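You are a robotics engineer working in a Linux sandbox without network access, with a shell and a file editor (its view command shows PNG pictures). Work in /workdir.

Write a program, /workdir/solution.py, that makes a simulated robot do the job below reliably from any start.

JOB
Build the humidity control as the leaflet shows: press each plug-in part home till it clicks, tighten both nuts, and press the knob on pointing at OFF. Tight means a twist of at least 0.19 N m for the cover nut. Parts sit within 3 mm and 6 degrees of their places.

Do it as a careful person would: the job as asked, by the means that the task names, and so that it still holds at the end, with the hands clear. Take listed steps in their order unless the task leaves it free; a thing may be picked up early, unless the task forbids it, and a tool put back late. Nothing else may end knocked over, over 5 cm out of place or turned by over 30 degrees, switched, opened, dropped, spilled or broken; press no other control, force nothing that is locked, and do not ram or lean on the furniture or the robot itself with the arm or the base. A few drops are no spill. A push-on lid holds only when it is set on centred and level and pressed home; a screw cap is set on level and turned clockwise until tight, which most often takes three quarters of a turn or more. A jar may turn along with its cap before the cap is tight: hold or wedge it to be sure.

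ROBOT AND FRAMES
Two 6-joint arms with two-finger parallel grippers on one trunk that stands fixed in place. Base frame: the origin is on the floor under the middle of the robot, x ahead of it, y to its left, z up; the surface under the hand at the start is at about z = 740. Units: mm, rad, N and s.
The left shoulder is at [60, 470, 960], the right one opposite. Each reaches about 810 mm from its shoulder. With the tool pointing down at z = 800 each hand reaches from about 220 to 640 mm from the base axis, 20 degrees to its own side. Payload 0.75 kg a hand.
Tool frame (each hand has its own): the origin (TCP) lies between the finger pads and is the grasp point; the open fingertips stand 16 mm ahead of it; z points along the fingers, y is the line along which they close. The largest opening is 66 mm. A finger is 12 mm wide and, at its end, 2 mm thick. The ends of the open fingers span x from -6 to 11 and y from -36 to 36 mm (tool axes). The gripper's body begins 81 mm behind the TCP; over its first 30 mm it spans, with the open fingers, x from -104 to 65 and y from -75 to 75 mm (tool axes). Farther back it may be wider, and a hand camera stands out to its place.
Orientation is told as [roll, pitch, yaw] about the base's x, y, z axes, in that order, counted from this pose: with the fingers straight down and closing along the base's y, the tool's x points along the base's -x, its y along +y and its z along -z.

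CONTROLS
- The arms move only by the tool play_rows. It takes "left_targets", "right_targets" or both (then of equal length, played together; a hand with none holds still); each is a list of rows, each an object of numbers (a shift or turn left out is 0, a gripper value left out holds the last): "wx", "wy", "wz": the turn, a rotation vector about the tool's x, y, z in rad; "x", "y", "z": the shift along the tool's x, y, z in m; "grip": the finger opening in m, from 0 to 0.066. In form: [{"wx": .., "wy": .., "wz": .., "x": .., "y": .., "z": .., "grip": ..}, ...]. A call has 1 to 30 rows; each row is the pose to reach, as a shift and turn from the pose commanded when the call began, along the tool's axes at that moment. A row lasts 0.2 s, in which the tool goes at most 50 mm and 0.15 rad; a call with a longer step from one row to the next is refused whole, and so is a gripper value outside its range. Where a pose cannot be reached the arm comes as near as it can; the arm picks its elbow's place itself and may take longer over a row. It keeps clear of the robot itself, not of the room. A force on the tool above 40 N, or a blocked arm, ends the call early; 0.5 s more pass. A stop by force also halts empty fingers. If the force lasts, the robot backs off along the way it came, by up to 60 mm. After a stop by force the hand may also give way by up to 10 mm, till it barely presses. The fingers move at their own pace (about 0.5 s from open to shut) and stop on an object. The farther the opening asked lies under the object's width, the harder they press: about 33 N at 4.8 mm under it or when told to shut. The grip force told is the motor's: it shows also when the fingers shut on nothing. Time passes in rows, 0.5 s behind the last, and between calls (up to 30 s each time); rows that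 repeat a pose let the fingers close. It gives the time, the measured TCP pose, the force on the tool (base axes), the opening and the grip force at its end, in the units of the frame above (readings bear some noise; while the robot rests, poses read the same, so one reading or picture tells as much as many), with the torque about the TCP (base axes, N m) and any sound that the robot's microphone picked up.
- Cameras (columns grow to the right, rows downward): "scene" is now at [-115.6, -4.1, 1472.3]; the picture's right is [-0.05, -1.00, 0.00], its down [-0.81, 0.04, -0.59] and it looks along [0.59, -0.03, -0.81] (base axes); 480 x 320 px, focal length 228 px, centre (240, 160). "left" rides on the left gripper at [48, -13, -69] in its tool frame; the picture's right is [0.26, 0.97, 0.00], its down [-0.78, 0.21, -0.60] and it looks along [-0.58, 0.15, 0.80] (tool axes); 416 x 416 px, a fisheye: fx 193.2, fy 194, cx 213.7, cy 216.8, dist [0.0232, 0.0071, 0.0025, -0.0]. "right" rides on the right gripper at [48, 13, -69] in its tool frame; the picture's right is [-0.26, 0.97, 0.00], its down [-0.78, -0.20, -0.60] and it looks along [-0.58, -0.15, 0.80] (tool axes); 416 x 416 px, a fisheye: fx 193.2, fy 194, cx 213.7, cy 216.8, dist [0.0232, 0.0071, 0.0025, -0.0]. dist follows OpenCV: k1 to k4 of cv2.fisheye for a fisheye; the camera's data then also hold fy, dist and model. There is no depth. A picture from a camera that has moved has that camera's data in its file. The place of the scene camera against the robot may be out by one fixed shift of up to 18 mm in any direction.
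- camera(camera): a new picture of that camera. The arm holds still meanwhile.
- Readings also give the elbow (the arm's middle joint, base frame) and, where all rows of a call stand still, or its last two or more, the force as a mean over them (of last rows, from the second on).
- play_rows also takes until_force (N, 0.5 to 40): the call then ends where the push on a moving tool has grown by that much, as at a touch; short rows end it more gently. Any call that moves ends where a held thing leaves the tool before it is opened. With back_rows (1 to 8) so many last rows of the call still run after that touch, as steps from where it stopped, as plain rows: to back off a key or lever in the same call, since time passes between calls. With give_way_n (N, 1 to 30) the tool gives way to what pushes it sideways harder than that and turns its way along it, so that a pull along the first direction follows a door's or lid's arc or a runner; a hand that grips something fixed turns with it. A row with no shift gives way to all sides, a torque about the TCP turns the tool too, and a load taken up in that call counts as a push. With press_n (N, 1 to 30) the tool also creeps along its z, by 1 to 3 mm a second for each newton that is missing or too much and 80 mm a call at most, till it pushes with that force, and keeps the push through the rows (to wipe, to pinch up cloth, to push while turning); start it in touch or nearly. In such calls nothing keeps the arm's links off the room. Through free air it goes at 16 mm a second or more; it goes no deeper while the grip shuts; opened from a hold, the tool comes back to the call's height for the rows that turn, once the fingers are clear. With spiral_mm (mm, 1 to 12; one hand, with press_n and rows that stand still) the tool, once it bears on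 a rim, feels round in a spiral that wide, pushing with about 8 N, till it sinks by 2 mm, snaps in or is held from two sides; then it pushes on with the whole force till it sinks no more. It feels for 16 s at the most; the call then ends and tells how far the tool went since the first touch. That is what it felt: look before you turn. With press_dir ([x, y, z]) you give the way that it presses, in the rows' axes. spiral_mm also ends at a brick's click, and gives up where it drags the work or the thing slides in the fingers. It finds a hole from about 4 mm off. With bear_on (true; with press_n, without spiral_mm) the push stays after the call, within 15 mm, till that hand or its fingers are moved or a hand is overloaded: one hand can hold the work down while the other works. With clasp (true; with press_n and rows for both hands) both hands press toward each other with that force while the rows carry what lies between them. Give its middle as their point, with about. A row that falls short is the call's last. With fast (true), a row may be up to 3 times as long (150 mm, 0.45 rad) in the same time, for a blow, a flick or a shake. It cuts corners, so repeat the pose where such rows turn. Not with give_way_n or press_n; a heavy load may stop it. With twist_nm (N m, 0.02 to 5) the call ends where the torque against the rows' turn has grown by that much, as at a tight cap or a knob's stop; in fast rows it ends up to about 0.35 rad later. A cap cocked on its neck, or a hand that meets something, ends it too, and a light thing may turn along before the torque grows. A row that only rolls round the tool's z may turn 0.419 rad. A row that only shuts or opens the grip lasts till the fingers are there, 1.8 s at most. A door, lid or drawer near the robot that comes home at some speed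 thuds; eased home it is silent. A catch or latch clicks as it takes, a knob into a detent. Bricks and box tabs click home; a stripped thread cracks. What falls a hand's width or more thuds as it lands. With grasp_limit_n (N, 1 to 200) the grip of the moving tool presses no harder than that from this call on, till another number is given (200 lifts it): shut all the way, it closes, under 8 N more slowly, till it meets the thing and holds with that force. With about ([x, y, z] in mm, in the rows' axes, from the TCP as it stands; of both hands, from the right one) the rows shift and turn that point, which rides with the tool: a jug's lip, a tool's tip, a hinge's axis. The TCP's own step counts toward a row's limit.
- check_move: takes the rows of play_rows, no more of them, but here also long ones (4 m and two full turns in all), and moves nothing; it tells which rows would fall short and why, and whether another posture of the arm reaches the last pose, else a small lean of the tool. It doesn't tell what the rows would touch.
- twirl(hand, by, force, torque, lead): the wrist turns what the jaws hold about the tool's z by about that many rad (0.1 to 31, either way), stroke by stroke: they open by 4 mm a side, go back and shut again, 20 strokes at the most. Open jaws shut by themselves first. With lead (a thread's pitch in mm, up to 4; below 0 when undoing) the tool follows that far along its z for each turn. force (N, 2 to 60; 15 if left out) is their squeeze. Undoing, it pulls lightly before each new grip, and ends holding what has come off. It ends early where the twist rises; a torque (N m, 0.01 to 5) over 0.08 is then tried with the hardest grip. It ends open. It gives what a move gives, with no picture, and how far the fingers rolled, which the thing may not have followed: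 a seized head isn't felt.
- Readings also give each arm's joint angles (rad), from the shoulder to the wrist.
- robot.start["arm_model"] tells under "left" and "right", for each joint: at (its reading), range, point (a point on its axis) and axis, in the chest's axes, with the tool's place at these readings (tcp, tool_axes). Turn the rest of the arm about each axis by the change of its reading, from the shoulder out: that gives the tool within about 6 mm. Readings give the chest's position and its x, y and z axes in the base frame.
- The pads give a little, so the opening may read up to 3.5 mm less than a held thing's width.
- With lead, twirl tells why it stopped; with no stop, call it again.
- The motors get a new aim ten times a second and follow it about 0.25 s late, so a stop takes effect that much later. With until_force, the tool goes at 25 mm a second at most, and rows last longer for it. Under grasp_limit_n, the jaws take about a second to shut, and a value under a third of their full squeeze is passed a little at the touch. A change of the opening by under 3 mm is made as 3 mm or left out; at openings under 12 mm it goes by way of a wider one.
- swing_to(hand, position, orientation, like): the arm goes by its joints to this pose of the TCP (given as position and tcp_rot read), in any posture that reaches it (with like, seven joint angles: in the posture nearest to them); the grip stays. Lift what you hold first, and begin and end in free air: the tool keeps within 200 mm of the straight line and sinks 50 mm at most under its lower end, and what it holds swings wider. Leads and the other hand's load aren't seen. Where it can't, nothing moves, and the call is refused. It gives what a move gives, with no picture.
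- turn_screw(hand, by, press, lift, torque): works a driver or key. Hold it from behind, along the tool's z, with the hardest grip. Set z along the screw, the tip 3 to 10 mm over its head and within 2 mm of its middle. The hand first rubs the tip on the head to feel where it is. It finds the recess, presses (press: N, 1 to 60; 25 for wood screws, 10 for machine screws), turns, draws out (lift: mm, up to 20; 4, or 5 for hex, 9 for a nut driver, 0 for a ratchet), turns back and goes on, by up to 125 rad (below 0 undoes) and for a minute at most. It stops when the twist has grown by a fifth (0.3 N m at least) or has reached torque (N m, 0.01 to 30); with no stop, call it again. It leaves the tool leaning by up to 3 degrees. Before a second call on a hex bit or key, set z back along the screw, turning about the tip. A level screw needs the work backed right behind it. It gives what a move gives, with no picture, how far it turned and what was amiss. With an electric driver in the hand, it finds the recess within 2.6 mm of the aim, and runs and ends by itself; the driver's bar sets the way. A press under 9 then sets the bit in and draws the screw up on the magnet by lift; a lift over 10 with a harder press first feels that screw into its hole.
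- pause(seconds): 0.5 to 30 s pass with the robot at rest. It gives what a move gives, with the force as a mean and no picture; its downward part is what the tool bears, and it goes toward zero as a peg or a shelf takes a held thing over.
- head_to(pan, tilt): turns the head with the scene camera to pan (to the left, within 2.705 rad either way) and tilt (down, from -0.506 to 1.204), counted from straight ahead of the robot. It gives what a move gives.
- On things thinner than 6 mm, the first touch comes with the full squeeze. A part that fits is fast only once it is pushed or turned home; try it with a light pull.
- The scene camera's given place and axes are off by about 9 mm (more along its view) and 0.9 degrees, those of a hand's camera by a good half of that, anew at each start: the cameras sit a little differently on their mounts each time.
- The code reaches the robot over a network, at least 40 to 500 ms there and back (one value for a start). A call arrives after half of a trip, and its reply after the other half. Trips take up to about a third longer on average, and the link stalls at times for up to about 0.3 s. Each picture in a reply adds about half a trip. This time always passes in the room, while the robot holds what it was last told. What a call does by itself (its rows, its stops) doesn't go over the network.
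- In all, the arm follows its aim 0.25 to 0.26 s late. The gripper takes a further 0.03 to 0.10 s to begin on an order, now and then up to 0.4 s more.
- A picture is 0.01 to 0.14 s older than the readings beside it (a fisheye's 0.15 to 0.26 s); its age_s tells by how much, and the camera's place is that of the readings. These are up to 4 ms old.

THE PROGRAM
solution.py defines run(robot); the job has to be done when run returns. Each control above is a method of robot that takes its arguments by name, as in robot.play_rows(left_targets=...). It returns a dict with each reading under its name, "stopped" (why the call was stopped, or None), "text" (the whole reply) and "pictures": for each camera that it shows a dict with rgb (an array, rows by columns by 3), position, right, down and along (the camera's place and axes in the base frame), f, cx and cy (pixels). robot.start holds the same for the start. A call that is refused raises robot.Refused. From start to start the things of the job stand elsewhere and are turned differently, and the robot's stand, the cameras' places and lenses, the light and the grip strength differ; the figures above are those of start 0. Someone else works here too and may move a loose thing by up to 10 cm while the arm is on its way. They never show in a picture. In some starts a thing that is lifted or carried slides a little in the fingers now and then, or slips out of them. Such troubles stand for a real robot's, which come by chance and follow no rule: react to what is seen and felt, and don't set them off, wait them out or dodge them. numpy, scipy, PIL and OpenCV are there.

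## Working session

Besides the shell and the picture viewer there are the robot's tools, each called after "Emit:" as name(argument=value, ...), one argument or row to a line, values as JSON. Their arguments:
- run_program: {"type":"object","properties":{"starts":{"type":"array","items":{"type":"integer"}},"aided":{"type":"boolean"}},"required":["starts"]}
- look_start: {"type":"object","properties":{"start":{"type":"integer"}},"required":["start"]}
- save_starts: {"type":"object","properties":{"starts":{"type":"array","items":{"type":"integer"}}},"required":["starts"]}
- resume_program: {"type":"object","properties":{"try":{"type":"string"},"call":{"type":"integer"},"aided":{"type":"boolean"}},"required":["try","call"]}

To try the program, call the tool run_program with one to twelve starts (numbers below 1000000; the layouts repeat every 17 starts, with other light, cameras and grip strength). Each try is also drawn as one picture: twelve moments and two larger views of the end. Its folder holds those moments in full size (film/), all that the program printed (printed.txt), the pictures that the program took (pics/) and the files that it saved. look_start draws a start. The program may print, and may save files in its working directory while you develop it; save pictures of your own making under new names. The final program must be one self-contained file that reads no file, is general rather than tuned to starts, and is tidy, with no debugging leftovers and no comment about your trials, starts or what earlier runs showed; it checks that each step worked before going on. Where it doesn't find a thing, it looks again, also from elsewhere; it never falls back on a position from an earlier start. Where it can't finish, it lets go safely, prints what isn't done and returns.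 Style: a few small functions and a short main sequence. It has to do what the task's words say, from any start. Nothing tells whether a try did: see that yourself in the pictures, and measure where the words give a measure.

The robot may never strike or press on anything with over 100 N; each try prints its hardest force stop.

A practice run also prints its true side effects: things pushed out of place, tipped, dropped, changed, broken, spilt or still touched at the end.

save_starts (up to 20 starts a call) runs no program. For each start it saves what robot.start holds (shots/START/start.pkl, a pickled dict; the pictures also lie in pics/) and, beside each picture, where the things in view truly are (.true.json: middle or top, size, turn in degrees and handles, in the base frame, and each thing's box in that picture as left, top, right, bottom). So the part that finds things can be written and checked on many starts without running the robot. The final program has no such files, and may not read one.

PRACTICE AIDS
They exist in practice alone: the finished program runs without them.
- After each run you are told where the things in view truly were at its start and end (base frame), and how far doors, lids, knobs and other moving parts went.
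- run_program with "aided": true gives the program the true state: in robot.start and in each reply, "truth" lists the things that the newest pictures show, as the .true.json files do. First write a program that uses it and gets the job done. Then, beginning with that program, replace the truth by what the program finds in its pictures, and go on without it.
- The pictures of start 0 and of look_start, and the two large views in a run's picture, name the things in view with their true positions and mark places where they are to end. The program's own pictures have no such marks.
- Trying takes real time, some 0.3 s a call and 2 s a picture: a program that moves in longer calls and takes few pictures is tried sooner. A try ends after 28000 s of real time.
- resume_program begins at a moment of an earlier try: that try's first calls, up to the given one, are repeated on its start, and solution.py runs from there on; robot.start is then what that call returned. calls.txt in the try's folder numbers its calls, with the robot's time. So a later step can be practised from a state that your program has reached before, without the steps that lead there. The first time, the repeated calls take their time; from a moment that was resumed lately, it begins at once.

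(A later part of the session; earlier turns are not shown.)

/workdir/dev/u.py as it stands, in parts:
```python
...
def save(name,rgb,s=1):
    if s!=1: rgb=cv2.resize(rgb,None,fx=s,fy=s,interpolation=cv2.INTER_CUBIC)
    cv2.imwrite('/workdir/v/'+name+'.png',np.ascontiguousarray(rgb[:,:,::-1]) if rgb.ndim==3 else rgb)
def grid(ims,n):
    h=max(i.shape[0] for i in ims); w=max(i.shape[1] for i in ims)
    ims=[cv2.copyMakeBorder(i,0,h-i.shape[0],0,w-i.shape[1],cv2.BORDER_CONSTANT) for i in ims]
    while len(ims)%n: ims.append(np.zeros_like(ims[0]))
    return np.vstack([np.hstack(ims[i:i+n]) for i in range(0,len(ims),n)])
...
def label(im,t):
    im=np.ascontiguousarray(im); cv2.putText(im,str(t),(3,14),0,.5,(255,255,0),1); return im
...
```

Emit:
run_program(
  starts=[341,342,343,344,345,346,347,348,350,352,354,355],
  aided=false,
)

```text
start 341: the program ran to its end; ended at 2324 s after 1535 calls; force stops 0; side effects: none; picture: runs/047_start341/film.png
truly, at the start (base frame, mm): circuit board middle [540.0, 245.0, 796.0], turned -90.0 degrees; control cover middle [561.0, -344.0, 782.0], turned 4.0 degrees; plug-in relay middle [332.0, 289.0, 763.0], turned 163.0 degrees; plug-in relay middle [448.0, 144.0, 763.0], turned -54.0 degrees; purple fuse middle [355.0, 101.0, 756.0], turned 123.0 degrees; red fuse middle [348.0, -87.0, 756.0], turned -67.0 degrees; humidity sensor middle [411.0, 52.0, 759.0], turned -135.0 degrees; green terminal plug middle [337.0, -196.0, 758.0], turned -154.0 degrees; orange terminal plug middle [300.0, -7.0, 753.0], turned 49.0 degrees; blue terminal plug middle [331.0, -279.0, 758.0], turned 139.0 degrees; grey terminal plug middle [404.0, -83.0, 758.0], turned -112.0 degrees; cover nut middle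 [415.0, -335.0, 758.0], turned -90.0 degrees; cover nut middle [362.0, -379.0, 758.0], turned 21.0 degrees; control knob middle [375.0, -10.0, 762.0], turned -20.0 degrees; control kit board middle [470.0, -10.0, 750.0], turned -90.0 degrees; control case middle [515.0, -10.0, 787.0], turned -90.0 degrees
truly, at the end (base frame, mm): circuit board middle [514.0, -11.0, 800.0], turned -90.0 degrees; control cover middle [515.0, -10.0, 791.0], turned -90.0 degrees; cover nut middle [515.0, -96.0, 817.0], turned -31.0 degrees; cover nut middle [515.0, 76.0, 817.0], turned -73.0 degrees; control knob middle [514.0, -11.0, 834.0], turned -89.0 degrees
circuit board: done
red fuse: done
purple fuse: done
sensor: done
first relay: the first relay did not go in
first relay: the first relay slid in the fingers
first relay: done
second relay: done
green plug: done
orange plug: done
blue plug: done
grey plug: the grey plug did not go in
grey plug: the grey plug did not go in
grey plug: done
cover: done
left nut: done
right nut: done
knob: done
The humidity control is built.

start 342: the program ran to its end; ended at 1713 s after 1064 calls; force stops 0; side effects: none; picture: runs/047_start342/film.png
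truly, at the start (base frame, mm): circuit board middle [590.0, 195.0, 796.0], turned -90.0 degrees; control cover middle [557.0, -296.0, 783.0], turned -90.0 degrees; plug-in relay middle [486.0, 129.0, 763.0], turned 50.0 degrees; plug-in relay middle [501.0, 251.0, 763.0], turned -92.0 degrees; purple fuse middle [429.0, 51.0, 756.0], turned -180.0 degrees; red fuse middle [373.0, 207.0, 756.0], turned -33.0 degrees; humidity sensor middle [449.0, -3.0, 759.0], turned -45.0 degrees; green terminal plug middle [389.0, -237.0, 758.0], turned -90.0 degrees; orange terminal plug middle [369.0, -93.0, 758.0], turned -172.0 degrees; blue terminal plug middle [412.0, -354.0, 758.0], turned -23.0 degrees; grey terminal plug middle [377.0, -129.0, 758.0], turned -5.0 degrees; cover nut middle [455.0, -406.0, 758.0], turned -113.0 degrees; cover nut middle [405.0, -385.0, 758.0], turned -90.0 degrees; control knob middle [425.0, -60.0, 762.0], turned -20.0 degrees; control kit board middle [520.0, -60.0, 750.0], turned -90.0 degrees; control case middle [565.0, -60.0, 787.0], turned -90.0 degrees
truly, at the end (base frame, mm): circuit board middle [565.0, -61.0, 800.0], turned -90.0 degrees; control cover middle [566.0, -61.0, 791.0], turned -90.0 degrees; cover nut middle [566.0, 25.0, 817.0], turned 118.0 degrees; control knob middle [565.0, -61.0, 834.0], turned -89.0 degrees
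circuit board: done
red fuse: done
purple fuse: done
sensor: done
first relay: done
second relay: done
green plug: done
orange plug: done
blue plug: done
grey plug: done
cover: done
left nut: done
right nut: done
knob: done
The humidity control is built.

start 343: the program ran to its end; ended at 2098 s after 1341 calls; force stops 0; side effects: none; picture: runs/047_start343/film.png
truly, at the start (base frame, mm): circuit board middle [590.0, 245.0, 796.0], turned -90.0 degrees; control cover middle [590.0, -265.0, 783.0], turned -90.0 degrees; plug-in relay middle [452.0, 342.0, 763.0], turned -38.0 degrees; plug-in relay middle [604.0, 119.0, 763.0], turned 63.0 degrees; purple fuse middle [425.0, 135.0, 764.0], turned -90.0 degrees; red fuse middle [371.0, -40.0, 756.0], turned 89.0 degrees; humidity sensor middle [533.0, 120.0, 759.0], turned 131.0 degrees; green terminal plug middle [361.0, -199.0, 758.0], turned -76.0 degrees; orange terminal plug middle [367.0, -92.0, 758.0], turned 134.0 degrees; blue terminal plug middle [363.0, -360.0, 758.0], turned 89.0 degrees; grey terminal plug middle [425.0, -150.0, 765.0], turned -90.0 degrees; cover nut middle [482.0, -342.0, 758.0], turned -69.0 degrees; cover nut middle [436.0, -401.0, 749.0], turned 34.0 degrees; control knob middle [451.0, 23.0, 762.0], turned 171.0 degrees; control kit board middle [520.0, -10.0, 750.0], turned -90.0 degrees; control case middle [565.0, -10.0, 787.0], turned -90.0 degrees
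truly, at the end (base frame, mm): control cover middle [565.0, -10.0, 791.0], turned -90.0 degrees; cover nut middle [565.0, 76.0, 817.0], turned -153.0 degrees; cover nut middle [565.0, -96.0, 817.0], turned 68.0 degrees; control knob middle [564.0, -10.0, 834.0], turned -91.0 degrees
circuit board: done
red fuse: done
purple fuse: the fingers missed the purple fuse
purple fuse: done
sensor: done
first relay: done
second relay: done
green plug: done
orange plug: done
blue plug: done
grey plug: done
cover: done
left nut: done
right nut: done
knob: done
The humidity control is built.

start 344: the program ran to its end; ended at 1701 s after 1109 calls; force stops 0; side effects: none; picture: runs/047_start344/film.png
truly, at the start (base frame, mm): circuit board middle [540.0, 195.0, 796.0], turned -90.0 degrees; control cover middle [540.0, -315.0, 783.0], turned -90.0 degrees; plug-in relay middle [377.0, 304.0, 763.0], turned 33.0 degrees; plug-in relay middle [645.0, 213.0, 757.0], turned -7.0 degrees; purple fuse middle [436.0, 68.0, 756.0], turned 12.0 degrees; red fuse middle [444.0, 170.0, 756.0], turned -133.0 degrees; humidity sensor middle [404.0, 31.0, 759.0], turned -79.0 degrees; green terminal plug middle [340.0, -203.0, 758.0], turned 173.0 degrees; orange terminal plug middle [327.0, -92.0, 758.0], turned -95.0 degrees; blue terminal plug middle [314.0, -319.0, 758.0], turned 18.0 degrees; grey terminal plug middle [333.0, -155.0, 758.0], turned 123.0 degrees; cover nut middle [430.0, -418.0, 758.0], turned 25.0 degrees; cover nut middle [313.0, -416.0, 758.0], turned -122.0 degrees; control knob middle [375.0, -60.0, 762.0], turned -20.0 degrees; control kit board middle [470.0, -60.0, 750.0], turned -90.0 degrees; control case middle [515.0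, -60.0, 787.0], turned -90.0 degrees
truly, at the end (base frame, mm): circuit board middle [515.0, -59.0, 800.0], turned -90.0 degrees; control cover middle [516.0, -59.0, 791.0], turned -90.0 degrees; cover nut middle [516.0, 27.0, 817.0], turned -70.0 degrees; cover nut middle [515.0, -145.0, 817.0], turned 39.0 degrees; control knob middle [515.0, -59.0, 834.0], turned -90.0 degrees
circuit board: done
red fuse: done
purple fuse: done
sensor: done
first relay: done
second relay: done
green plug: done
orange plug: done
blue plug: done
grey plug: done
cover: done
left nut: the left nut is not where it was
left nut: the left nut is not where it was
left nut: done
right nut: done
knob: done
The humidity control is built.

start 345: the program ran to its end; ended at 2743 s after 1635 calls; force stops 0; side effects: none; picture: runs/047_start345/film.png
truly, at the start (base frame, mm): circuit board middle [590.0, 245.0, 796.0], turned -90.0 degrees; control cover middle [613.0, -366.0, 782.0], turned 160.0 degrees; plug-in relay middle [464.0, 283.0, 763.0], turned 63.0 degrees; plug-in relay middle [329.0, 239.0, 754.0], turned 173.0 degrees; purple fuse middle [410.0, 104.0, 756.0], turned -159.0 degrees; red fuse middle [616.0, 119.0, 756.0], turned 19.0 degrees; humidity sensor middle [467.0, 87.0, 759.0], turned 30.0 degrees; green terminal plug middle [350.0, -171.0, 753.0], turned -169.0 degrees; orange terminal plug middle [425.0, -90.0, 765.0], turned -90.0 degrees; blue terminal plug middle [399.0, -246.0, 758.0], turned 145.0 degrees; grey terminal plug middle [425.0, -150.0, 765.0], turned -90.0 degrees; cover nut middle [465.0, -335.0, 758.0], turned -90.0 degrees; cover nut middle [418.0, -365.0, 758.0], turned 75.0 degrees; control knob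 middle [443.0, 22.0, 762.0], turned 106.0 degrees; control kit board middle [520.0, -10.0, 750.0], turned -90.0 degrees; control case middle [565.0, -10.0, 787.0], turned -90.0 degrees
truly, at the end (base frame, mm): control cover middle [565.0, -11.0, 791.0], turned -90.0 degrees; cover nut middle [565.0, -97.0, 817.0], turned -61.0 degrees; cover nut middle [566.0, 75.0, 817.0], turned -28.0 degrees; control knob middle [565.0, -10.0, 834.0], turned -91.0 degrees
circuit board: done
red fuse: done
purple fuse: the purple fuse did not go in
purple fuse: done
sensor: done
first relay: done
second relay: done
green plug: the green plug is not where it was
green plug: done
orange plug: done
blue plug: done
grey plug: the grey plug did not go in
grey plug: the grey plug did not go in
grey plug: done
cover: done
left nut: done
right nut: done
knob: done
The humidity control is built.

start 346: the program ran to its end; ended at 1687 s after 1076 calls; force stops 0; side effects: none; picture: runs/047_start346/film.png
truly, at the start (base frame, mm): circuit board middle [540.0, 295.0, 796.0], turned -90.0 degrees; control cover middle [564.0, -245.0, 783.0], turned 88.0 degrees; plug-in relay middle [428.0, 451.0, 754.0], turned 80.0 degrees; plug-in relay middle [452.0, 204.0, 763.0], turned 77.0 degrees; purple fuse middle [355.0, 170.0, 756.0], turned 1.0 degrees; red fuse middle [293.0, 239.0, 744.0], turned 50.0 degrees; humidity sensor middle [409.0, -14.0, 759.0], turned 36.0 degrees; green terminal plug middle [314.0, -168.0, 758.0], turned 180.0 degrees; orange terminal plug middle [342.0, -55.0, 758.0], turned -47.0 degrees; blue terminal plug middle [313.0, -208.0, 758.0], turned -98.0 degrees; grey terminal plug middle [375.0, -100.0, 765.0], turned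 -90.0 degrees; cover nut middle [404.0, -315.0, 758.0], turned 28.0 degrees; cover nut middle [359.0, -250.0, 758.0], turned 149.0 degrees; control knob middle [375.0, 40.0, 762.0], turned -20.0 degrees; control kit board middle [470.0, 40.0, 750.0], turned -90.0 degrees; control case middle [515.0, 40.0, 787.0], turned -90.0 degrees
truly, at the end (base frame, mm): control cover middle [516.0, 40.0, 791.0], turned -90.0 degrees; cover nut middle [516.0, 126.0, 817.0], turned -50.0 degrees; cover nut middle [516.0, -46.0, 817.0], turned -132.0 degrees; control knob middle [516.0, 40.0, 834.0], turned -91.0 degrees
circuit board: done
red fuse: done
purple fuse: the purple fuse did not go in
purple fuse: done
sensor: done
first relay: done
second relay: done
green plug: done
orange plug: done
blue plug: done
grey plug: done
cover: done
left nut: done
right nut: done
knob: done
The humidity control is built.

start 347: the program ran to its end; ended at 2020 s after 1295 calls; force stops 0; side effects: none; picture: runs/047_start347/film.png
truly, at the start (base frame, mm): circuit board middle [590.0, 295.0, 796.0], turned -90.0 degrees; control cover middle [620.0, -240.0, 783.0], turned 86.0 degrees; plug-in relay middle [371.0, 448.0, 757.0], turned 80.0 degrees; plug-in relay middle [496.0, 368.0, 763.0], turned -71.0 degrees; purple fuse middle [416.0, 157.0, 756.0], turned 99.0 degrees; humidity sensor middle [455.0, 85.0, 759.0], turned 158.0 degrees; green terminal plug middle [372.0, -176.0, 758.0], turned -66.0 degrees; orange terminal plug middle [352.0, -26.0, 754.0], turned 54.0 degrees; blue terminal plug middle [393.0, -231.0, 758.0], turned 107.0 degrees; grey terminal plug middle [374.0, -94.0, 758.0], turned -102.0 degrees; cover nut middle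 [470.0, -250.0, 758.0], turned 91.0 degrees; cover nut middle [355.0, -358.0, 747.0], turned -90.0 degrees; control knob middle [446.0, 20.0, 762.0], turned -85.0 degrees; control kit board middle [520.0, 40.0, 750.0], turned -90.0 degrees; control case middle [565.0, 40.0, 787.0], turned -90.0 degrees
truly, at the end (base frame, mm): control cover middle [565.0, 41.0, 791.0], turned -90.0 degrees; cover nut middle [565.0, 127.0, 817.0], turned 109.0 degrees; cover nut middle [565.0, -45.0, 817.0], turned 20.0 degrees; control knob middle [564.0, 41.0, 834.0], turned -90.0 degrees
circuit board: done
red fuse: done
purple fuse: done
sensor: done
first relay: the first relay is not where it was
first relay: done
second relay: done
green plug: done
orange plug: done
blue plug: done
grey plug: done
cover: done
left nut: done
right nut: done
knob: done
The humidity control is built.

start 348: the program ran to its end; ended at 1830 s after 1185 calls; force stops 0; side effects: none; picture: runs/047_start348/film.png
truly, at the start (base frame, mm): circuit board middle [540.0, 195.0, 796.0], turned -90.0 degrees; control cover middle [526.0, -391.0, 783.0], turned 94.0 degrees; plug-in relay middle [413.0, 163.0, 763.0], turned -70.0 degrees; plug-in relay middle [331.0, 53.0, 763.0], turned 56.0 degrees; purple fuse middle [375.0, 85.0, 764.0], turned -90.0 degrees; humidity sensor middle [411.0, 41.0, 759.0], turned 115.0 degrees; green terminal plug middle [321.0, -239.0, 758.0], turned -80.0 degrees; orange terminal plug middle [399.0, -156.0, 758.0], turned -101.0 degrees; blue terminal plug middle [313.0, -330.0, 758.0], turned 33.0 degrees; grey terminal plug middle [375.0, -200.0, 765.0], turned -90.0 degrees; cover nut middle [415.0, -385.0, 758.0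], turned -90.0 degrees; cover nut middle [304.0, -451.0, 752.0], turned 116.0 degrees; control knob middle [398.0, -55.0, 762.0], turned -54.0 degrees; control kit board middle [470.0, -60.0, 750.0], turned -90.0 degrees; control case middle [515.0, -60.0, 787.0], turned -90.0 degrees
truly, at the end (base frame, mm): circuit board middle [516.0, -59.0, 800.0], turned -90.0 degrees; control cover middle [516.0, -58.0, 791.0], turned -90.0 degrees; cover nut middle [516.0, 28.0, 817.0], turned -19.0 degrees; control knob middle [516.0, -59.0, 834.0], turned -90.0 degrees
circuit board: done
red fuse: the red fuse slid in the fingers
red fuse: done
purple fuse: done
sensor: done
first relay: done
second relay: done
green plug: done
orange plug: done
blue plug: done
grey plug: done
cover: done
left nut: done
right nut: done
knob: done
The humidity control is built.

start 350: the program ran to its end; ended at 1906 s after 1197 calls; force stops 0; side effects: none; picture: runs/047_start350/film.png
truly, at the start (base frame, mm): circuit board middle [540.0, 245.0, 796.0], turned -90.0 degrees; control cover middle [529.0, -389.0, 783.0], turned 91.0 degrees; plug-in relay middle [430.0, 358.0, 763.0], turned 36.0 degrees; plug-in relay middle [413.0, 227.0, 763.0], turned 86.0 degrees; purple fuse middle [416.0, 58.0, 756.0], turned -54.0 degrees; red fuse middle [295.0, 255.0, 744.0], turned -45.0 degrees; humidity sensor middle [422.0, 105.0, 759.0], turned 57.0 degrees; green terminal plug middle [325.0, -207.0, 758.0], turned 57.0 degrees; orange terminal plug middle [335.0, -64.0, 758.0], turned -67.0 degrees; blue terminal plug middle [375.0, -270.0, 765.0], turned -90.0 degrees; grey terminal plug middle [375.0, -150.0, 765.0], turned -90.0 degrees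; cover nut middle [415.0, -335.0, 758.0], turned -90.0 degrees; cover nut middle [300.0, -399.0, 747.0], turned -43.0 degrees; control knob middle [387.0, -3.0, 762.0], turned 75.0 degrees; control kit board middle [470.0, -10.0, 750.0], turned -90.0 degrees; control case middle [515.0, -10.0, 787.0], turned -90.0 degrees
truly, at the end (base frame, mm): control cover middle [514.0, -10.0, 791.0], turned -90.0 degrees; cover nut middle [514.0, -96.0, 817.0], turned -8.0 degrees; cover nut middle [514.0, 76.0, 817.0], turned -124.0 degrees; control knob middle [514.0, -10.0, 834.0], turned -94.0 degrees
circuit board: done
red fuse: done
purple fuse: done
sensor: done
first relay: done
second relay: done
green plug: done
orange plug: done
blue plug: done
grey plug: done
cover: done
left nut: the left nut did not go in
left nut: done
right nut: done
knob: done
The humidity control is built.

start 352: the program ran to its end; ended at 2207 s after 1395 calls; force stops 5, the hardest at 42 N; side effects: none; picture: runs/047_start352/film.png
truly, at the start (base frame, mm): circuit board middle [540.0, 295.0, 796.0], turned -90.0 degrees; control cover middle [540.0, -215.0, 783.0], turned -90.0 degrees; plug-in relay middle [293.0, 440.0, 754.0], turned 143.0 degrees; plug-in relay middle [327.0, 120.0, 763.0], turned 107.0 degrees; purple fuse middle [394.0, 173.0, 764.0], turned -8.0 degrees; red fuse middle [330.0, 22.0, 756.0], turned -44.0 degrees; humidity sensor middle [428.0, 175.0, 759.0], turned 92.0 degrees; green terminal plug middle [375.0, -160.0, 765.0], turned -90.0 degrees; orange terminal plug middle [344.0, -35.0, 758.0], turned -118.0 degrees; blue terminal plug middle [339.0, -231.0, 758.0], turned 64.0 degrees; grey terminal plug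 middle [343.0, -104.0, 758.0], turned 119.0 degrees; cover nut middle [406.0, -316.0, 758.0], turned -97.0 degrees; cover nut middle [312.0, -310.0, 758.0], turned -96.0 degrees; control knob middle [375.0, 40.0, 762.0], turned -20.0 degrees; control kit board middle [470.0, 40.0, 750.0], turned -90.0 degrees; control case middle [515.0, 40.0, 787.0], turned -90.0 degrees
truly, at the end (base frame, mm): control cover middle [513.0, 43.0, 791.0], turned -91.0 degrees; cover nut middle [514.0, 129.0, 817.0], turned 157.0 degrees; cover nut middle [512.0, -43.0, 817.0], turned -41.0 degrees; control knob middle [513.0, 44.0, 834.0], turned -90.0 degrees
circuit board: done
red fuse: done
purple fuse: done
sensor: done
first relay: done
second relay: done
green plug: the left arm was stopped: stopped in row 6 (left hand): the force on the tool passed its limit at 40 N (the readings are from after the stop); the commanded pose is now the measured one
green plug: the left arm was stopped: stopped in row 4 (left hand): the force on the tool passed its limit at 40 N (the readings are from after the stop); the commanded pose is now the measured one
green plug: the green plug did not go in
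green plug: the green plug slid in the fingers
green plug: the green plug did not go in
green plug: the green plug did not go in
green plug: the green plug did not go in
green plug: done
orange plug: done
blue plug: done
grey plug: done
cover: done
left nut: done
right nut: done
knob: done
The humidity control is built.

start 354: the program ran to its end; ended at 1501 s after 990 calls; force stops 0; side effects: none; picture: runs/047_start354/film.png
truly, at the start (base frame, mm): circuit board middle [540.0, 295.0, 796.0], turned -90.0 degrees; control cover middle [556.0, -290.0, 783.0], turned -64.0 degrees; plug-in relay middle [620.0, 161.0, 763.0], turned -31.0 degrees; plug-in relay middle [320.0, 127.0, 763.0], turned -175.0 degrees; purple fuse middle [455.0, 168.0, 756.0], turned 129.0 degrees; red fuse middle [418.0, 275.0, 756.0], turned 17.0 degrees; humidity sensor middle [417.0, 141.0, 759.0], turned 23.0 degrees; green terminal plug middle [334.0, -132.0, 758.0], turned -124.0 degrees; orange terminal plug middle [346.0, -85.0, 758.0], turned -99.0 degrees; blue terminal plug middle [333.0, -207.0, 758.0], turned 24.0 degrees; grey terminal plug middle [375.0, -100.0, 765.0], turned -90.0 degrees; cover nut middle [414.0, -350.0, 749.0], turned -178.0 degrees; cover nut middle [324.0, -277.0, 758.0], turned 169.0 degrees; control knob middle [381.0, 9.0, 762.0], turned 1.0 degrees; control kit board middle [470.0, 40.0, 750.0], turned -90.0 degrees; control case middle [515.0, 40.0, 787.0], turned -90.0 degrees
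truly, at the end (base frame, mm): control cover middle [516.0, 41.0, 791.0], turned -90.0 degrees; cover nut middle [515.0, -45.0, 817.0], turned -95.0 degrees; cover nut middle [516.0, 127.0, 817.0], turned 54.0 degrees; control knob middle [516.0, 41.0, 834.0], turned -91.0 degrees
circuit board: done
red fuse: done
purple fuse: the purple fuse slid in the fingers
purple fuse: done
sensor: done
first relay: done
second relay: done
green plug: done
orange plug: done
blue plug: done
grey plug: done
cover: done
left nut: done
right nut: done
knob: done
The humidity control is built.

start 355: the program ran to its end; ended at 1904 s after 1227 calls; force stops 0; side effects: none; picture: runs/047_start355/film.png
truly, at the start (base frame, mm): circuit board middle [590.0, 145.0, 796.0], turned -90.0 degrees; control cover middle [590.0, -365.0, 783.0], turned -90.0 degrees; plug-in relay middle [496.0, 176.0, 763.0], turned 116.0 degrees; plug-in relay middle [496.0, 287.0, 757.0], turned 112.0 degrees; purple fuse middle [548.0, 25.0, 756.0], turned -134.0 degrees; red fuse middle [657.0, -58.0, 756.0], turned 9.0 degrees; humidity sensor middle [473.0, 10.0, 759.0], turned 58.0 degrees; green terminal plug middle [400.0, -334.0, 758.0], turned 111.0 degrees; orange terminal plug middle [381.0, -179.0, 758.0], turned -132.0 degrees; blue terminal plug middle [451.0, -353.0, 758.0], turned -4.0 degrees; grey terminal plug middle [381.0, -257.0, 758.0], turned 19.0 degrees; cover nut middle [465.0, -402.0, 758.0], turned 127.0 degrees; cover nut middle [438.0, -477.0, 758.0], turned 162.0 degrees; control knob middle [425.0, -110.0, 762.0], turned -20.0 degrees; control kit board middle [520.0, -110.0, 750.0], turned -90.0 degrees; control case middle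 [565.0, -110.0, 787.0], turned -90.0 degrees
truly, at the end (base frame, mm): circuit board middle [566.0, -110.0, 800.0], turned -90.0 degrees; control cover middle [566.0, -110.0, 791.0], turned -90.0 degrees; plug-in relay middle [602.0, -115.0, 786.0], turned -89.0 degrees; plug-in relay middle [601.0, -162.0, 786.0], turned -89.0 degrees; purple fuse middle [564.0, -50.0, 780.0], turned 90.0 degrees; red fuse middle [564.0, -80.0, 780.0], turned 89.0 degrees; humidity sensor middle [562.0, -158.0, 784.0], turned 91.0 degrees; orange terminal plug middle [523.0, -90.0, 781.0], turned 90.0 degrees; grey terminal plug middle [523.0, -170.0, 781.0], turned 89.0 degrees; control knob middle [566.0, -110.0, 834.0], turned -90.0 degrees
circuit board: done
red fuse: done
purple fuse: done
sensor: done
first relay: done
second relay: done
green plug: done
orange plug: done
blue plug: done
grey plug: done
cover: done
left nut: done
right nut: done
knob: done
The humidity control is built.
```

View /workdir/runs/047_start355/film.png

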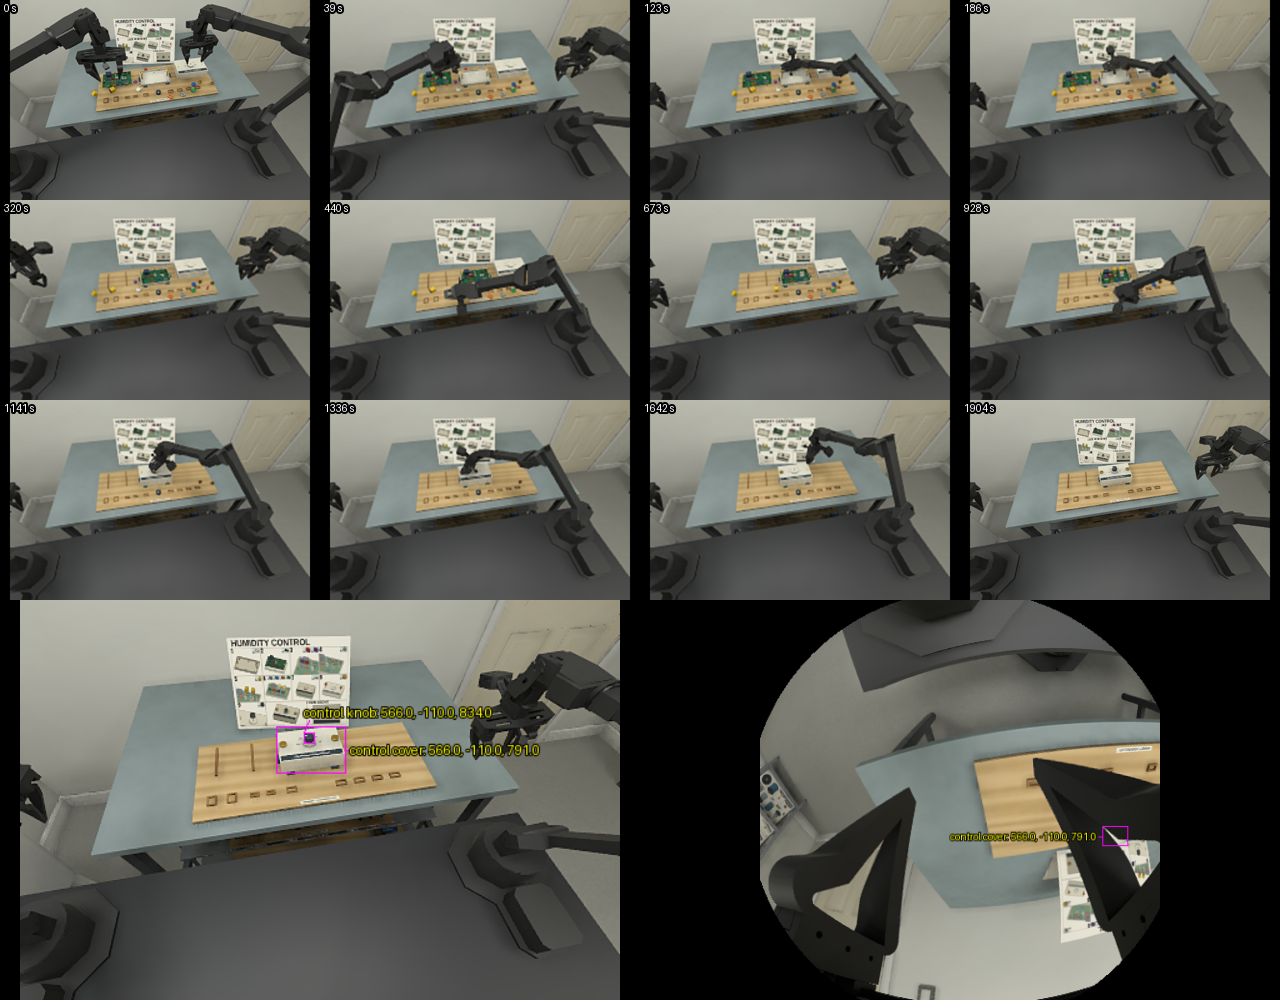

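View /workdir/runs/047_start352/film.png

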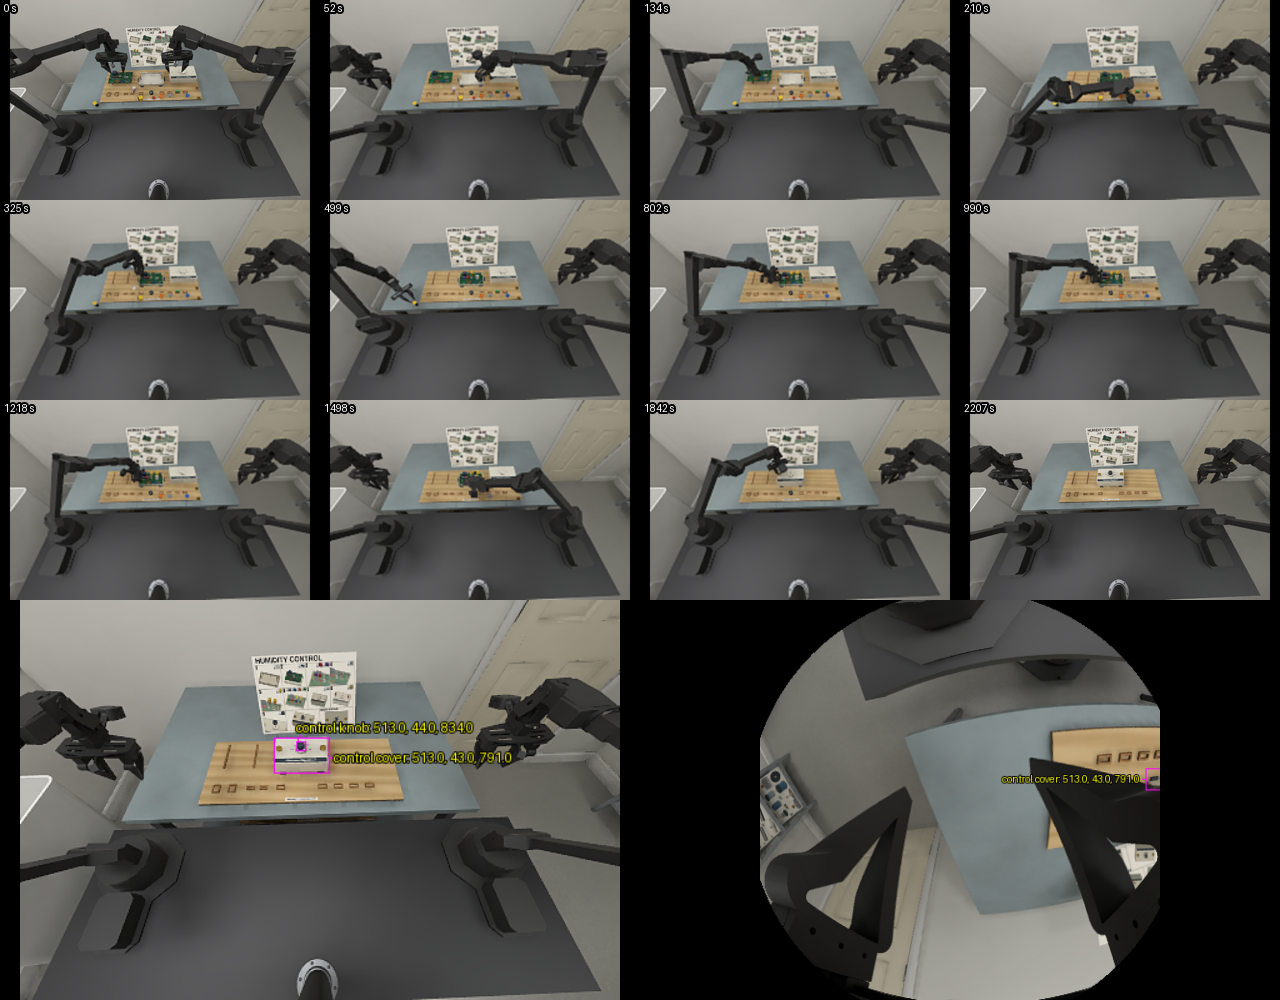

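```bash
cd /workdir && ls runs/047_start352 runs/047_start352/film && ls runs/047_start352/pics | tail -4 && for d in runs/047_*; do echo $d $(grep -c -i snap $d/calls.txt) $(grep -c -i thud $d/calls.txt); done; head -5 runs/047_start352/calls.txt; cat dev/mg.py
```

```text
runs/047_start352:
calls.txt
film
film.png
pics
printed.txt
solution.py

runs/047_start352/film:
00_0s.png
01_52s.png
02_134s.png
03_210s.png
04_325s.png
05_499s.png
06_802s.png
07_990s.png
08_1218s.png
09_1498s.png
10_1842s.png
11_2207s.png
976_left.json
976_left.png
991_left.json
991_left.png
runs/047_start341 0 0
runs/047_start342 0 0
runs/047_start343 0 0
runs/047_start344 0 0
runs/047_start345 0 0
runs/047_start346 0 0
runs/047_start347 0 0
runs/047_start348 0 0
runs/047_start350 0 0
runs/047_start352 0 0
runs/047_start354 0 0
runs/047_start355 0 0
1 1.5 s swing_to
2 2.7 s swing_to
3 7.3 s play_rows
4 10.1 s play_rows
5 11.0 s play_rows
import sys,cv2,glob; from u import *
d,cols,size=sys.argv[1],int(sys.argv[2]),int(sys.argv[3]); ims=[]
for n in sys.argv[4:]:
    for f in sorted(glob.glob(f'/workdir/runs/{d}/my_{n}.png')): im=cv2.imread(f)[:,:,::-1]; ims.append(label(cv2.resize(im,(size,size*im.shape[0]//im.shape[1]),interpolation=cv2.INTER_AREA),f.split('my_')[1][:-4]))
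save('a',grid(ims,cols))
```

```bash
cd /workdir/dev && cat u.py | head -30 && cat > fin.py <<'EOF'
import sys,glob,cv2,json,numpy as np
from u import *
ims=[]
for d in sorted(glob.glob(f'/workdir/runs/{sys.argv[1]}_start*')):
    fs=sorted(glob.glob(d+'/pics/*.png'),key=lambda f:int(f.split('/')[-1].split('_')[0]))
    im=cv2.imread(fs[-2])[:,:,::-1]
    ims.append(label(cv2.resize(im[60:260,88:338],(400,320),interpolation=cv2.INTER_CUBIC),d.split('start')[1]))
save('a',grid(ims,4))
EOF
python fin.py 047; awk '$2>700 && $2<1330' ../runs/047_start352/calls.txt | awk '{printf "%s:%s:%s ", $1,$2,substr($4,1,2)}'
```

```text
import json, pickle, numpy as np, cv2
from scipy.spatial.transform import Rotation as Rot
def load_pic(path):
    p=json.load(open(path.replace('.png','.json')))
    for k in ['position','right','down','along','dist']:
        if k in p: p[k]=np.array(p[k],float)
    p['rgb']=cv2.imread(path)[:,:,::-1].copy()
    return p
def ray(p,uv):
    uv=np.atleast_2d(np.array(uv,float))
    x=(uv[:,0]-p['cx'])/p['f']; y=(uv[:,1]-p['cy'])/p.get('fy',p['f'])
    if p.get('model')=='fisheye':
        rd=np.hypot(x,y); th=rd.copy(); k=p['dist']
        for _ in range(8):
            t2=th*th; th=rd/(1+t2*(k[0]+t2*(k[1]+t2*(k[2]+t2*k[3]))))
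        s=np.sin(th)/np.maximum(rd,1e-9); d=np.stack([x*s,y*s,np.cos(th)],1)
    else: d=np.stack([x,y,np.ones_like(x)],1)
    return d@np.array([p['right'],p['down'],p['along']])
def hit(p,uv,z):
    d=ray(p,uv); return p['position']+d*((z-p['position'][2])/d[:,2])[:,None]
def proj(p,X):
    X=np.asarray(X,float); c=(X-p['position'])@np.array([p['right'],p['down'],p['along']]).T
    if p.get('model')=='fisheye':
        r=np.hypot(c[...,0],c[...,1]); th=np.arctan2(r,c[...,2]); k=p['dist']; t2=th*th
        s=th*(1+t2*(k[0]+t2*(k[1]+t2*(k[2]+t2*k[3]))))/np.maximum(r,1e-9)
    else: s=1/c[...,2]
    return np.stack([p['cx']+p['f']*c[...,0]*s,p['cy']+p.get('fy',p['f'])*c[...,1]*s],-1)
def save(name,rgb,s=1):
    if s!=1: rgb=cv2.resize(rgb,None,fx=s,fy=s,interpolation=cv2.INTER_CUBIC)
    cv2.imwrite('/workdir/v/'+name+'.png',np.ascontiguousarray(rgb[:,:,::-1]) if rgb.ndim==3 else rgb)
427:701.8:pl 428:704.4:pl 429:706.1:pl 430:707.6:pl 431:708.9:pl 432:709.1:ca 433:710.9:pl 434:711.8:pl 435:712.8:pl 436:715.5:pl 437:717.1:pl 438:719.0:pl 439:720.7:pl 440:722.6:pl 441:724.3:pl 442:725.2:sw 443:726.9:pl 444:728.6:pl 445:730.0:pl 446:731.3:pl 447:731.5:ca 448:733.1:pl 449:733.9:pl 450:735.8:pl 451:737.7:pl 452:739.4:pl 453:740.7:pl 454:741.6:sw 455:743.1:pl 456:744.6:pl 457:744.8:ca 458:748.1:pl 459:749.6:pl 460:750.7:pl 461:750.9:ca 462:753.0:pl 463:754.1:pl 464:755.0:pl 465:755.2:ca 466:756.6:pl 467:757.5:pl 468:758.4:pl 469:759.3:pl 470:761.8:pl 471:763.5:pl 472:765.4:pl 473:767.2:pl 474:769.1:pl 475:770.8:pl 476:773.5:pl 477:775.2:pl 478:776.6:pl 479:777.9:pl 480:778.1:ca 481:780.5:pl 482:781.4:pl 483:782.3:pl 484:783.2:pl 485:785.6:pl 486:787.5:pl 487:789.4:pl 488:791.2:pl 489:793.1:pl 490:795.0:pl 491:797.7:pl 492:799.4:pl 493:800.9:pl 494:802.4:pl 495:803.3:pl 496:804.2:pl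 497:804.4:ca 498:805.8:sw 499:807.3:pl 500:808.7:pl 501:808.9:ca 502:812.4:pl 503:814.5:pl 504:815.5:pl 505:815.7:ca 506:817.5:pl 507:818.4:pl 508:819.3:pl 509:820.3:pl 510:821.2:pl 511:822.1:pl 512:822.3:ca 513:824.4:pl 514:825.5:pl 515:826.4:pl 516:827.2:pl 517:829.9:pl 518:831.6:pl 519:833.5:pl 520:835.2:pl 521:837.1:pl 522:839.2:pl 523:842.0:pl 524:843.7:pl 525:845.0:pl 526:846.1:pl 527:846.9:pl 528:847.8:pl 529:848.0:ca 530:849.4:pl 531:850.2:pl 532:851.1:pl 533:852.0:pl 534:854.7:pl 535:856.4:pl 536:858.2:pl 537:860.1:pl 538:862.0:pl 539:863.9:pl 540:866.8:pl 541:868.4:pl 542:869.8:pl 543:870.9:pl 544:871.8:pl 545:872.7:pl 546:872.8:ca 547:874.4:pl 548:875.3:pl 549:876.2:pl 550:877.2:pl 551:879.3:pl 552:881.2:pl 553:883.1:pl 554:885.0:pl 555:886.9:pl 556:888.8:pl 557:891.6:pl 558:893.3:pl 559:894.6:pl 560:895.9:pl 561:896.0:ca 562:897.5:pl 563:898.4:pl 564:899.3:pl 565:900.2:pl 566:902.3:pl 567:904.2:pl 568:906.0:pl 569:907.7:pl 570:909.6:pl 571:911.5:pl 572:914.3:pl 573:916.0:pl 574:917.5:pl 575:918.9:pl 576:919.0:ca 577:921.0:pl 578:921.8:pl 579:923.7:pl 580:925.4:pl 581:927.1:pl 582:928.4:pl 583:929.6:pl 584:929.8:ca 585:931.1:pl 586:932.0:pl 587:932.9:pl 588:935.6:pl 589:937.3:pl 590:939.2:pl 591:941.1:pl 592:943.0:pl 593:945.1:pl 594:948.0:pl 595:949.7:pl 596:951.0:pl 597:952.1:pl 598:952.3:ca 599:953.8:pl 600:954.7:pl 601:955.6:pl 602:956.5:pl 603:958.5:pl 604:960.2:pl 605:961.9:pl 606:963.2:pl 607:964.1:sw 608:965.6:pl 609:967.0:pl 610:967.2:ca 611:970.8:pl 612:972.3:pl 613:973.6:pl 614:973.9:ca 615:975.8:pl 616:976.7:pl 617:977.8:pl 618:977.9:ca 619:979.3:pl 620:980.1:pl 621:981.0:pl 622:981.9:pl 623:984.6:pl 624:986.5:pl 625:988.4:pl 626:990.3:pl 627:992.1:pl 628:994.0:pl 629:996.9:pl 630:998.6:pl 631:1000.1:pl 632:1001.2:pl 633:1002.1:pl 634:1003.0:pl 635:1003.1:ca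 636:1004.5:pl 637:1005.4:pl 638:1006.3:pl 639:1007.2:pl 640:1009.7:pl 641:1011.4:pl 642:1013.2:pl 643:1015.1:pl 644:1017.0:pl 645:1018.9:pl 646:1021.7:pl 647:1023.4:pl 648:1024.7:pl 649:1026.0:pl 650:1026.9:pl 651:1027.8:pl 652:1028.0:ca 653:1029.2:pl 654:1030.1:pl 655:1031.0:pl 656:1032.1:pl 657:1033.0:pl 658:1035.8:pl 659:1037.5:pl 660:1039.4:pl 661:1041.3:pl 662:1043.1:pl 663:1045.0:pl 664:1047.9:pl 665:1049.5:pl 666:1051.0:pl 667:1052.3:pl 668:1053.2:pl 669:1054.2:pl 670:1054.4:ca 671:1055.9:pl 672:1056.8:pl 673:1057.7:pl 674:1059.8:pl 675:1061.4:pl 676:1063.3:pl 677:1065.4:pl 678:1067.1:pl 679:1069.0:pl 680:1071.9:pl 681:1073.5:pl 682:1074.8:pl 683:1075.9:pl 684:1076.8:pl 685:1077.7:pl 686:1077.9:ca 687:1079.4:pl 688:1080.3:pl 689:1081.2:pl 690:1083.0:pl 691:1084.7:pl 692:1086.4:pl 693:1087.7:pl 694:1089.0:pl 695:1089.9:pl 696:1090.9:pl 697:1091.0:ca 698:1092.2:pl 699:1093.1:pl 700:1094.0:pl 701:1094.9:pl 702:1095.9:pl 703:1096.8:pl 704:1099.2:pl 705:1100.9:pl 706:1102.8:pl 707:1104.7:pl 708:1106.6:pl 709:1108.3:pl 710:1110.9:pl 711:1112.6:pl 712:1113.9:pl 713:1115.2:pl 714:1116.1:pl 715:1116.3:ca 716:1117.5:pl 717:1118.5:pl 718:1119.4:pl 719:1121.9:pl 720:1123.6:pl 721:1125.3:pl 722:1126.5:pl 723:1127.4:sw 724:1129.0:pl 725:1130.5:pl 726:1130.7:ca 727:1133.9:pl 728:1135.4:pl 729:1136.5:pl 730:1136.7:ca 731:1139.3:pl 732:1140.4:pl 733:1141.3:pl 734:1142.2:pl 735:1142.3:ca 736:1143.7:pl 737:1144.6:pl 738:1145.5:pl 739:1146.5:pl 740:1147.3:pl 741:1150.0:pl 742:1151.7:pl 743:1153.6:pl 744:1155.5:pl 745:1157.3:pl 746:1159.4:pl 747:1162.3:pl 748:1164.0:pl 749:1165.3:pl 750:1166.6:pl 751:1167.5:pl 752:1168.5:pl 753:1168.6:ca 754:1170.3:pl 755:1171.2:pl 756:1172.1:pl 757:1173.0:pl 758:1175.0:pl 759:1176.8:pl 760:1178.7:pl 761:1180.6:pl 762:1182.5:pl 763:1184.3:pl 764:1187.2:pl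 765:1188.9:pl 766:1190.2:pl 767:1191.6:pl 768:1192.5:pl 769:1193.4:pl 770:1193.6:ca 771:1195.2:pl 772:1196.1:pl 773:1197.0:pl 774:1199.1:pl 775:1200.8:pl 776:1202.7:pl 777:1204.5:pl 778:1206.4:pl 779:1208.3:pl 780:1211.2:pl 781:1212.8:pl 782:1214.1:pl 783:1215.2:pl 784:1215.4:ca 785:1217.4:pl 786:1218.3:pl 787:1219.2:pl 788:1220.0:pl 789:1222.5:pl 790:1224.3:pl 791:1226.2:pl 792:1228.1:pl 793:1230.0:pl 794:1231.9:pl 795:1234.8:pl 796:1236.4:pl 797:1237.8:pl 798:1239.1:pl 799:1239.2:ca 800:1240.8:pl 801:1241.7:pl 802:1242.6:pl 803:1244.5:pl 804:1246.2:pl 805:1247.8:pl 806:1249.1:pl 807:1250.4:pl 808:1251.3:pl 809:1252.2:pl 810:1252.4:ca 811:1254.4:pl 812:1255.3:pl 813:1257.9:pl 814:1259.6:pl 815:1261.5:pl 816:1263.4:pl 817:1265.3:pl 818:1267.2:pl 819:1270.1:pl 820:1271.8:pl 821:1273.0:pl 822:1274.1:pl 823:1274.3:ca 824:1276.0:pl 825:1276.9:pl 826:1277.8:pl 827:1278.7:pl 828:1281.3:pl 829:1283.1:pl 830:1285.0:pl 831:1286.6:pl 832:1288.5:pl 833:1290.4:pl 834:1293.3:pl 835:1295.0:pl 836:1296.2:pl 837:1297.2:sw 838:1298.7:pl 839:1300.2:pl 840:1300.6:ca 841:1304.7:pl 842:1308.4:pl 843:1309.6:pl 844:1309.8:ca 845:1311.8:pl 846:1312.7:pl 847:1313.7:pl 848:1313.9:ca 849:1315.0:pl 850:1315.9:pl 851:1316.7:pl 852:1317.6:pl 853:1318.7:pl 854:1319.8:pl 855:1320.8:pl 856:1322.1:pl 857:1323.4:pl 858:1323.6:ca 859:1326.9:pl 
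```

View /workdir/v/a.png

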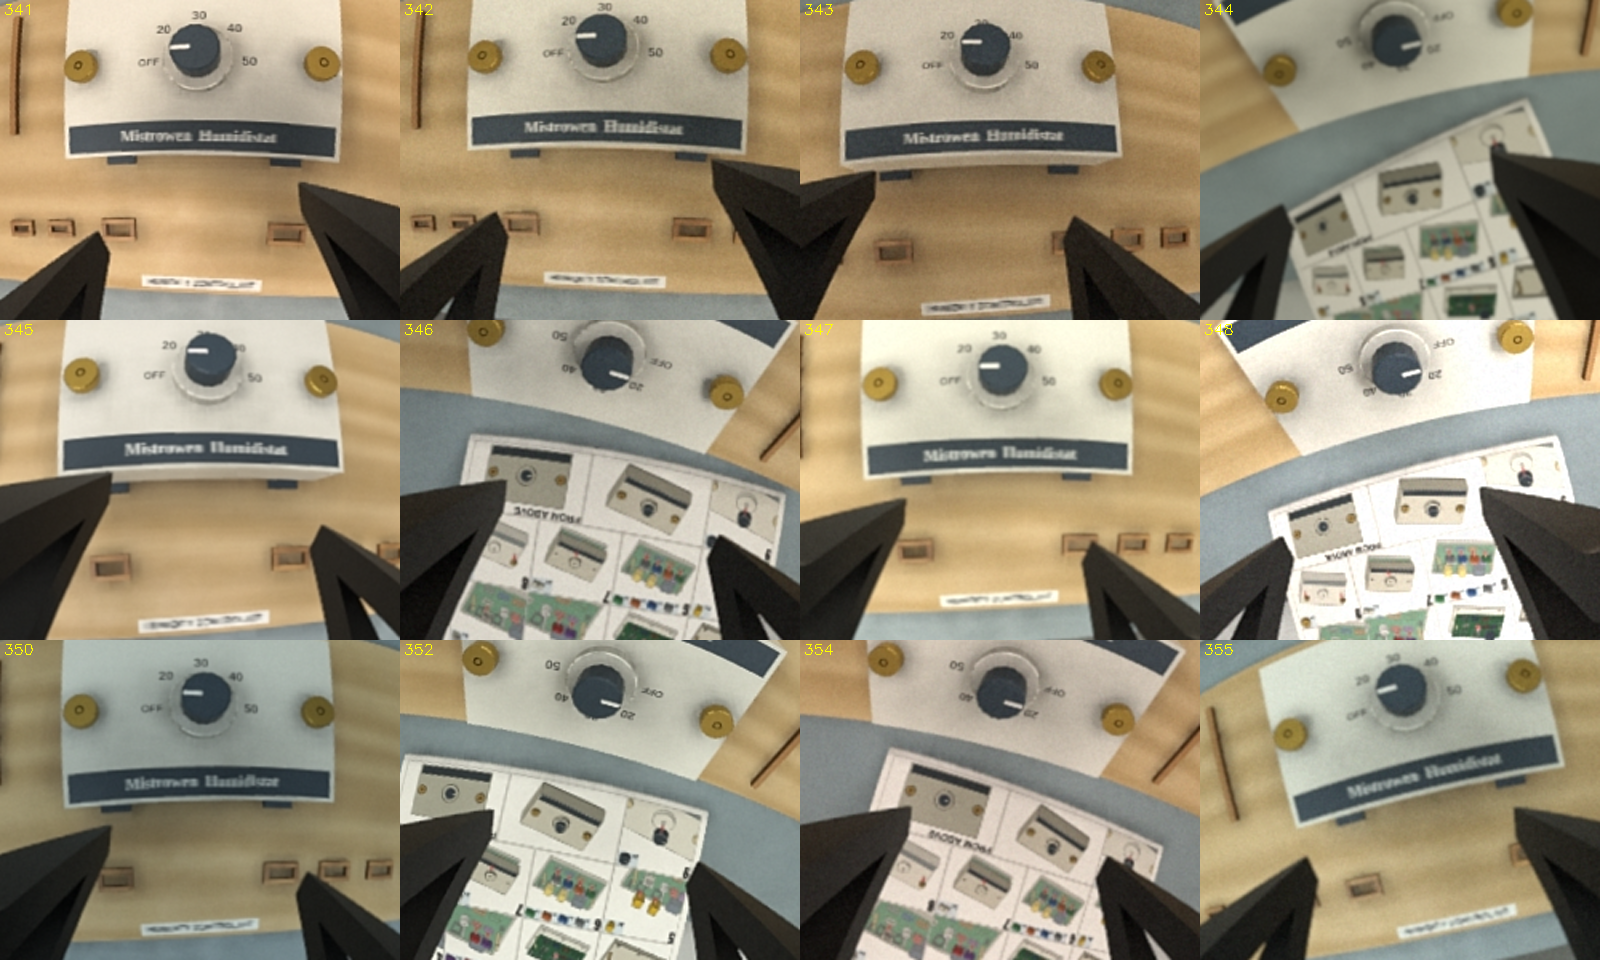

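```bash
cd /workdir/dev && cat > pp.py <<'EOF'
import sys,glob,cv2,json,numpy as np
from u import *
d=glob.glob(f'/workdir/runs/{sys.argv[1]}')[0]; a,b=int(sys.argv[2]),int(sys.argv[3]); step=int(sys.argv[4]) if len(sys.argv)>4 else 1
fs=sorted(glob.glob(d+'/pics/*.png'),key=lambda f:int(f.split('/')[-1].split('_')[0]))
fs=[f for f in fs if a<=int(f.split('/')[-1].split('_')[0])<=b][::step]
ims=[label(cv2.resize(cv2.imread(f)[130:280,140:290,::-1],(320,320),interpolation=cv2.INTER_CUBIC),f.split('/')[-1][:-4]) for f in fs]
print(len(ims)); save('a',grid(ims,5))
EOF
python pp.py 047_start352 400 850 2
```

```text
18
```

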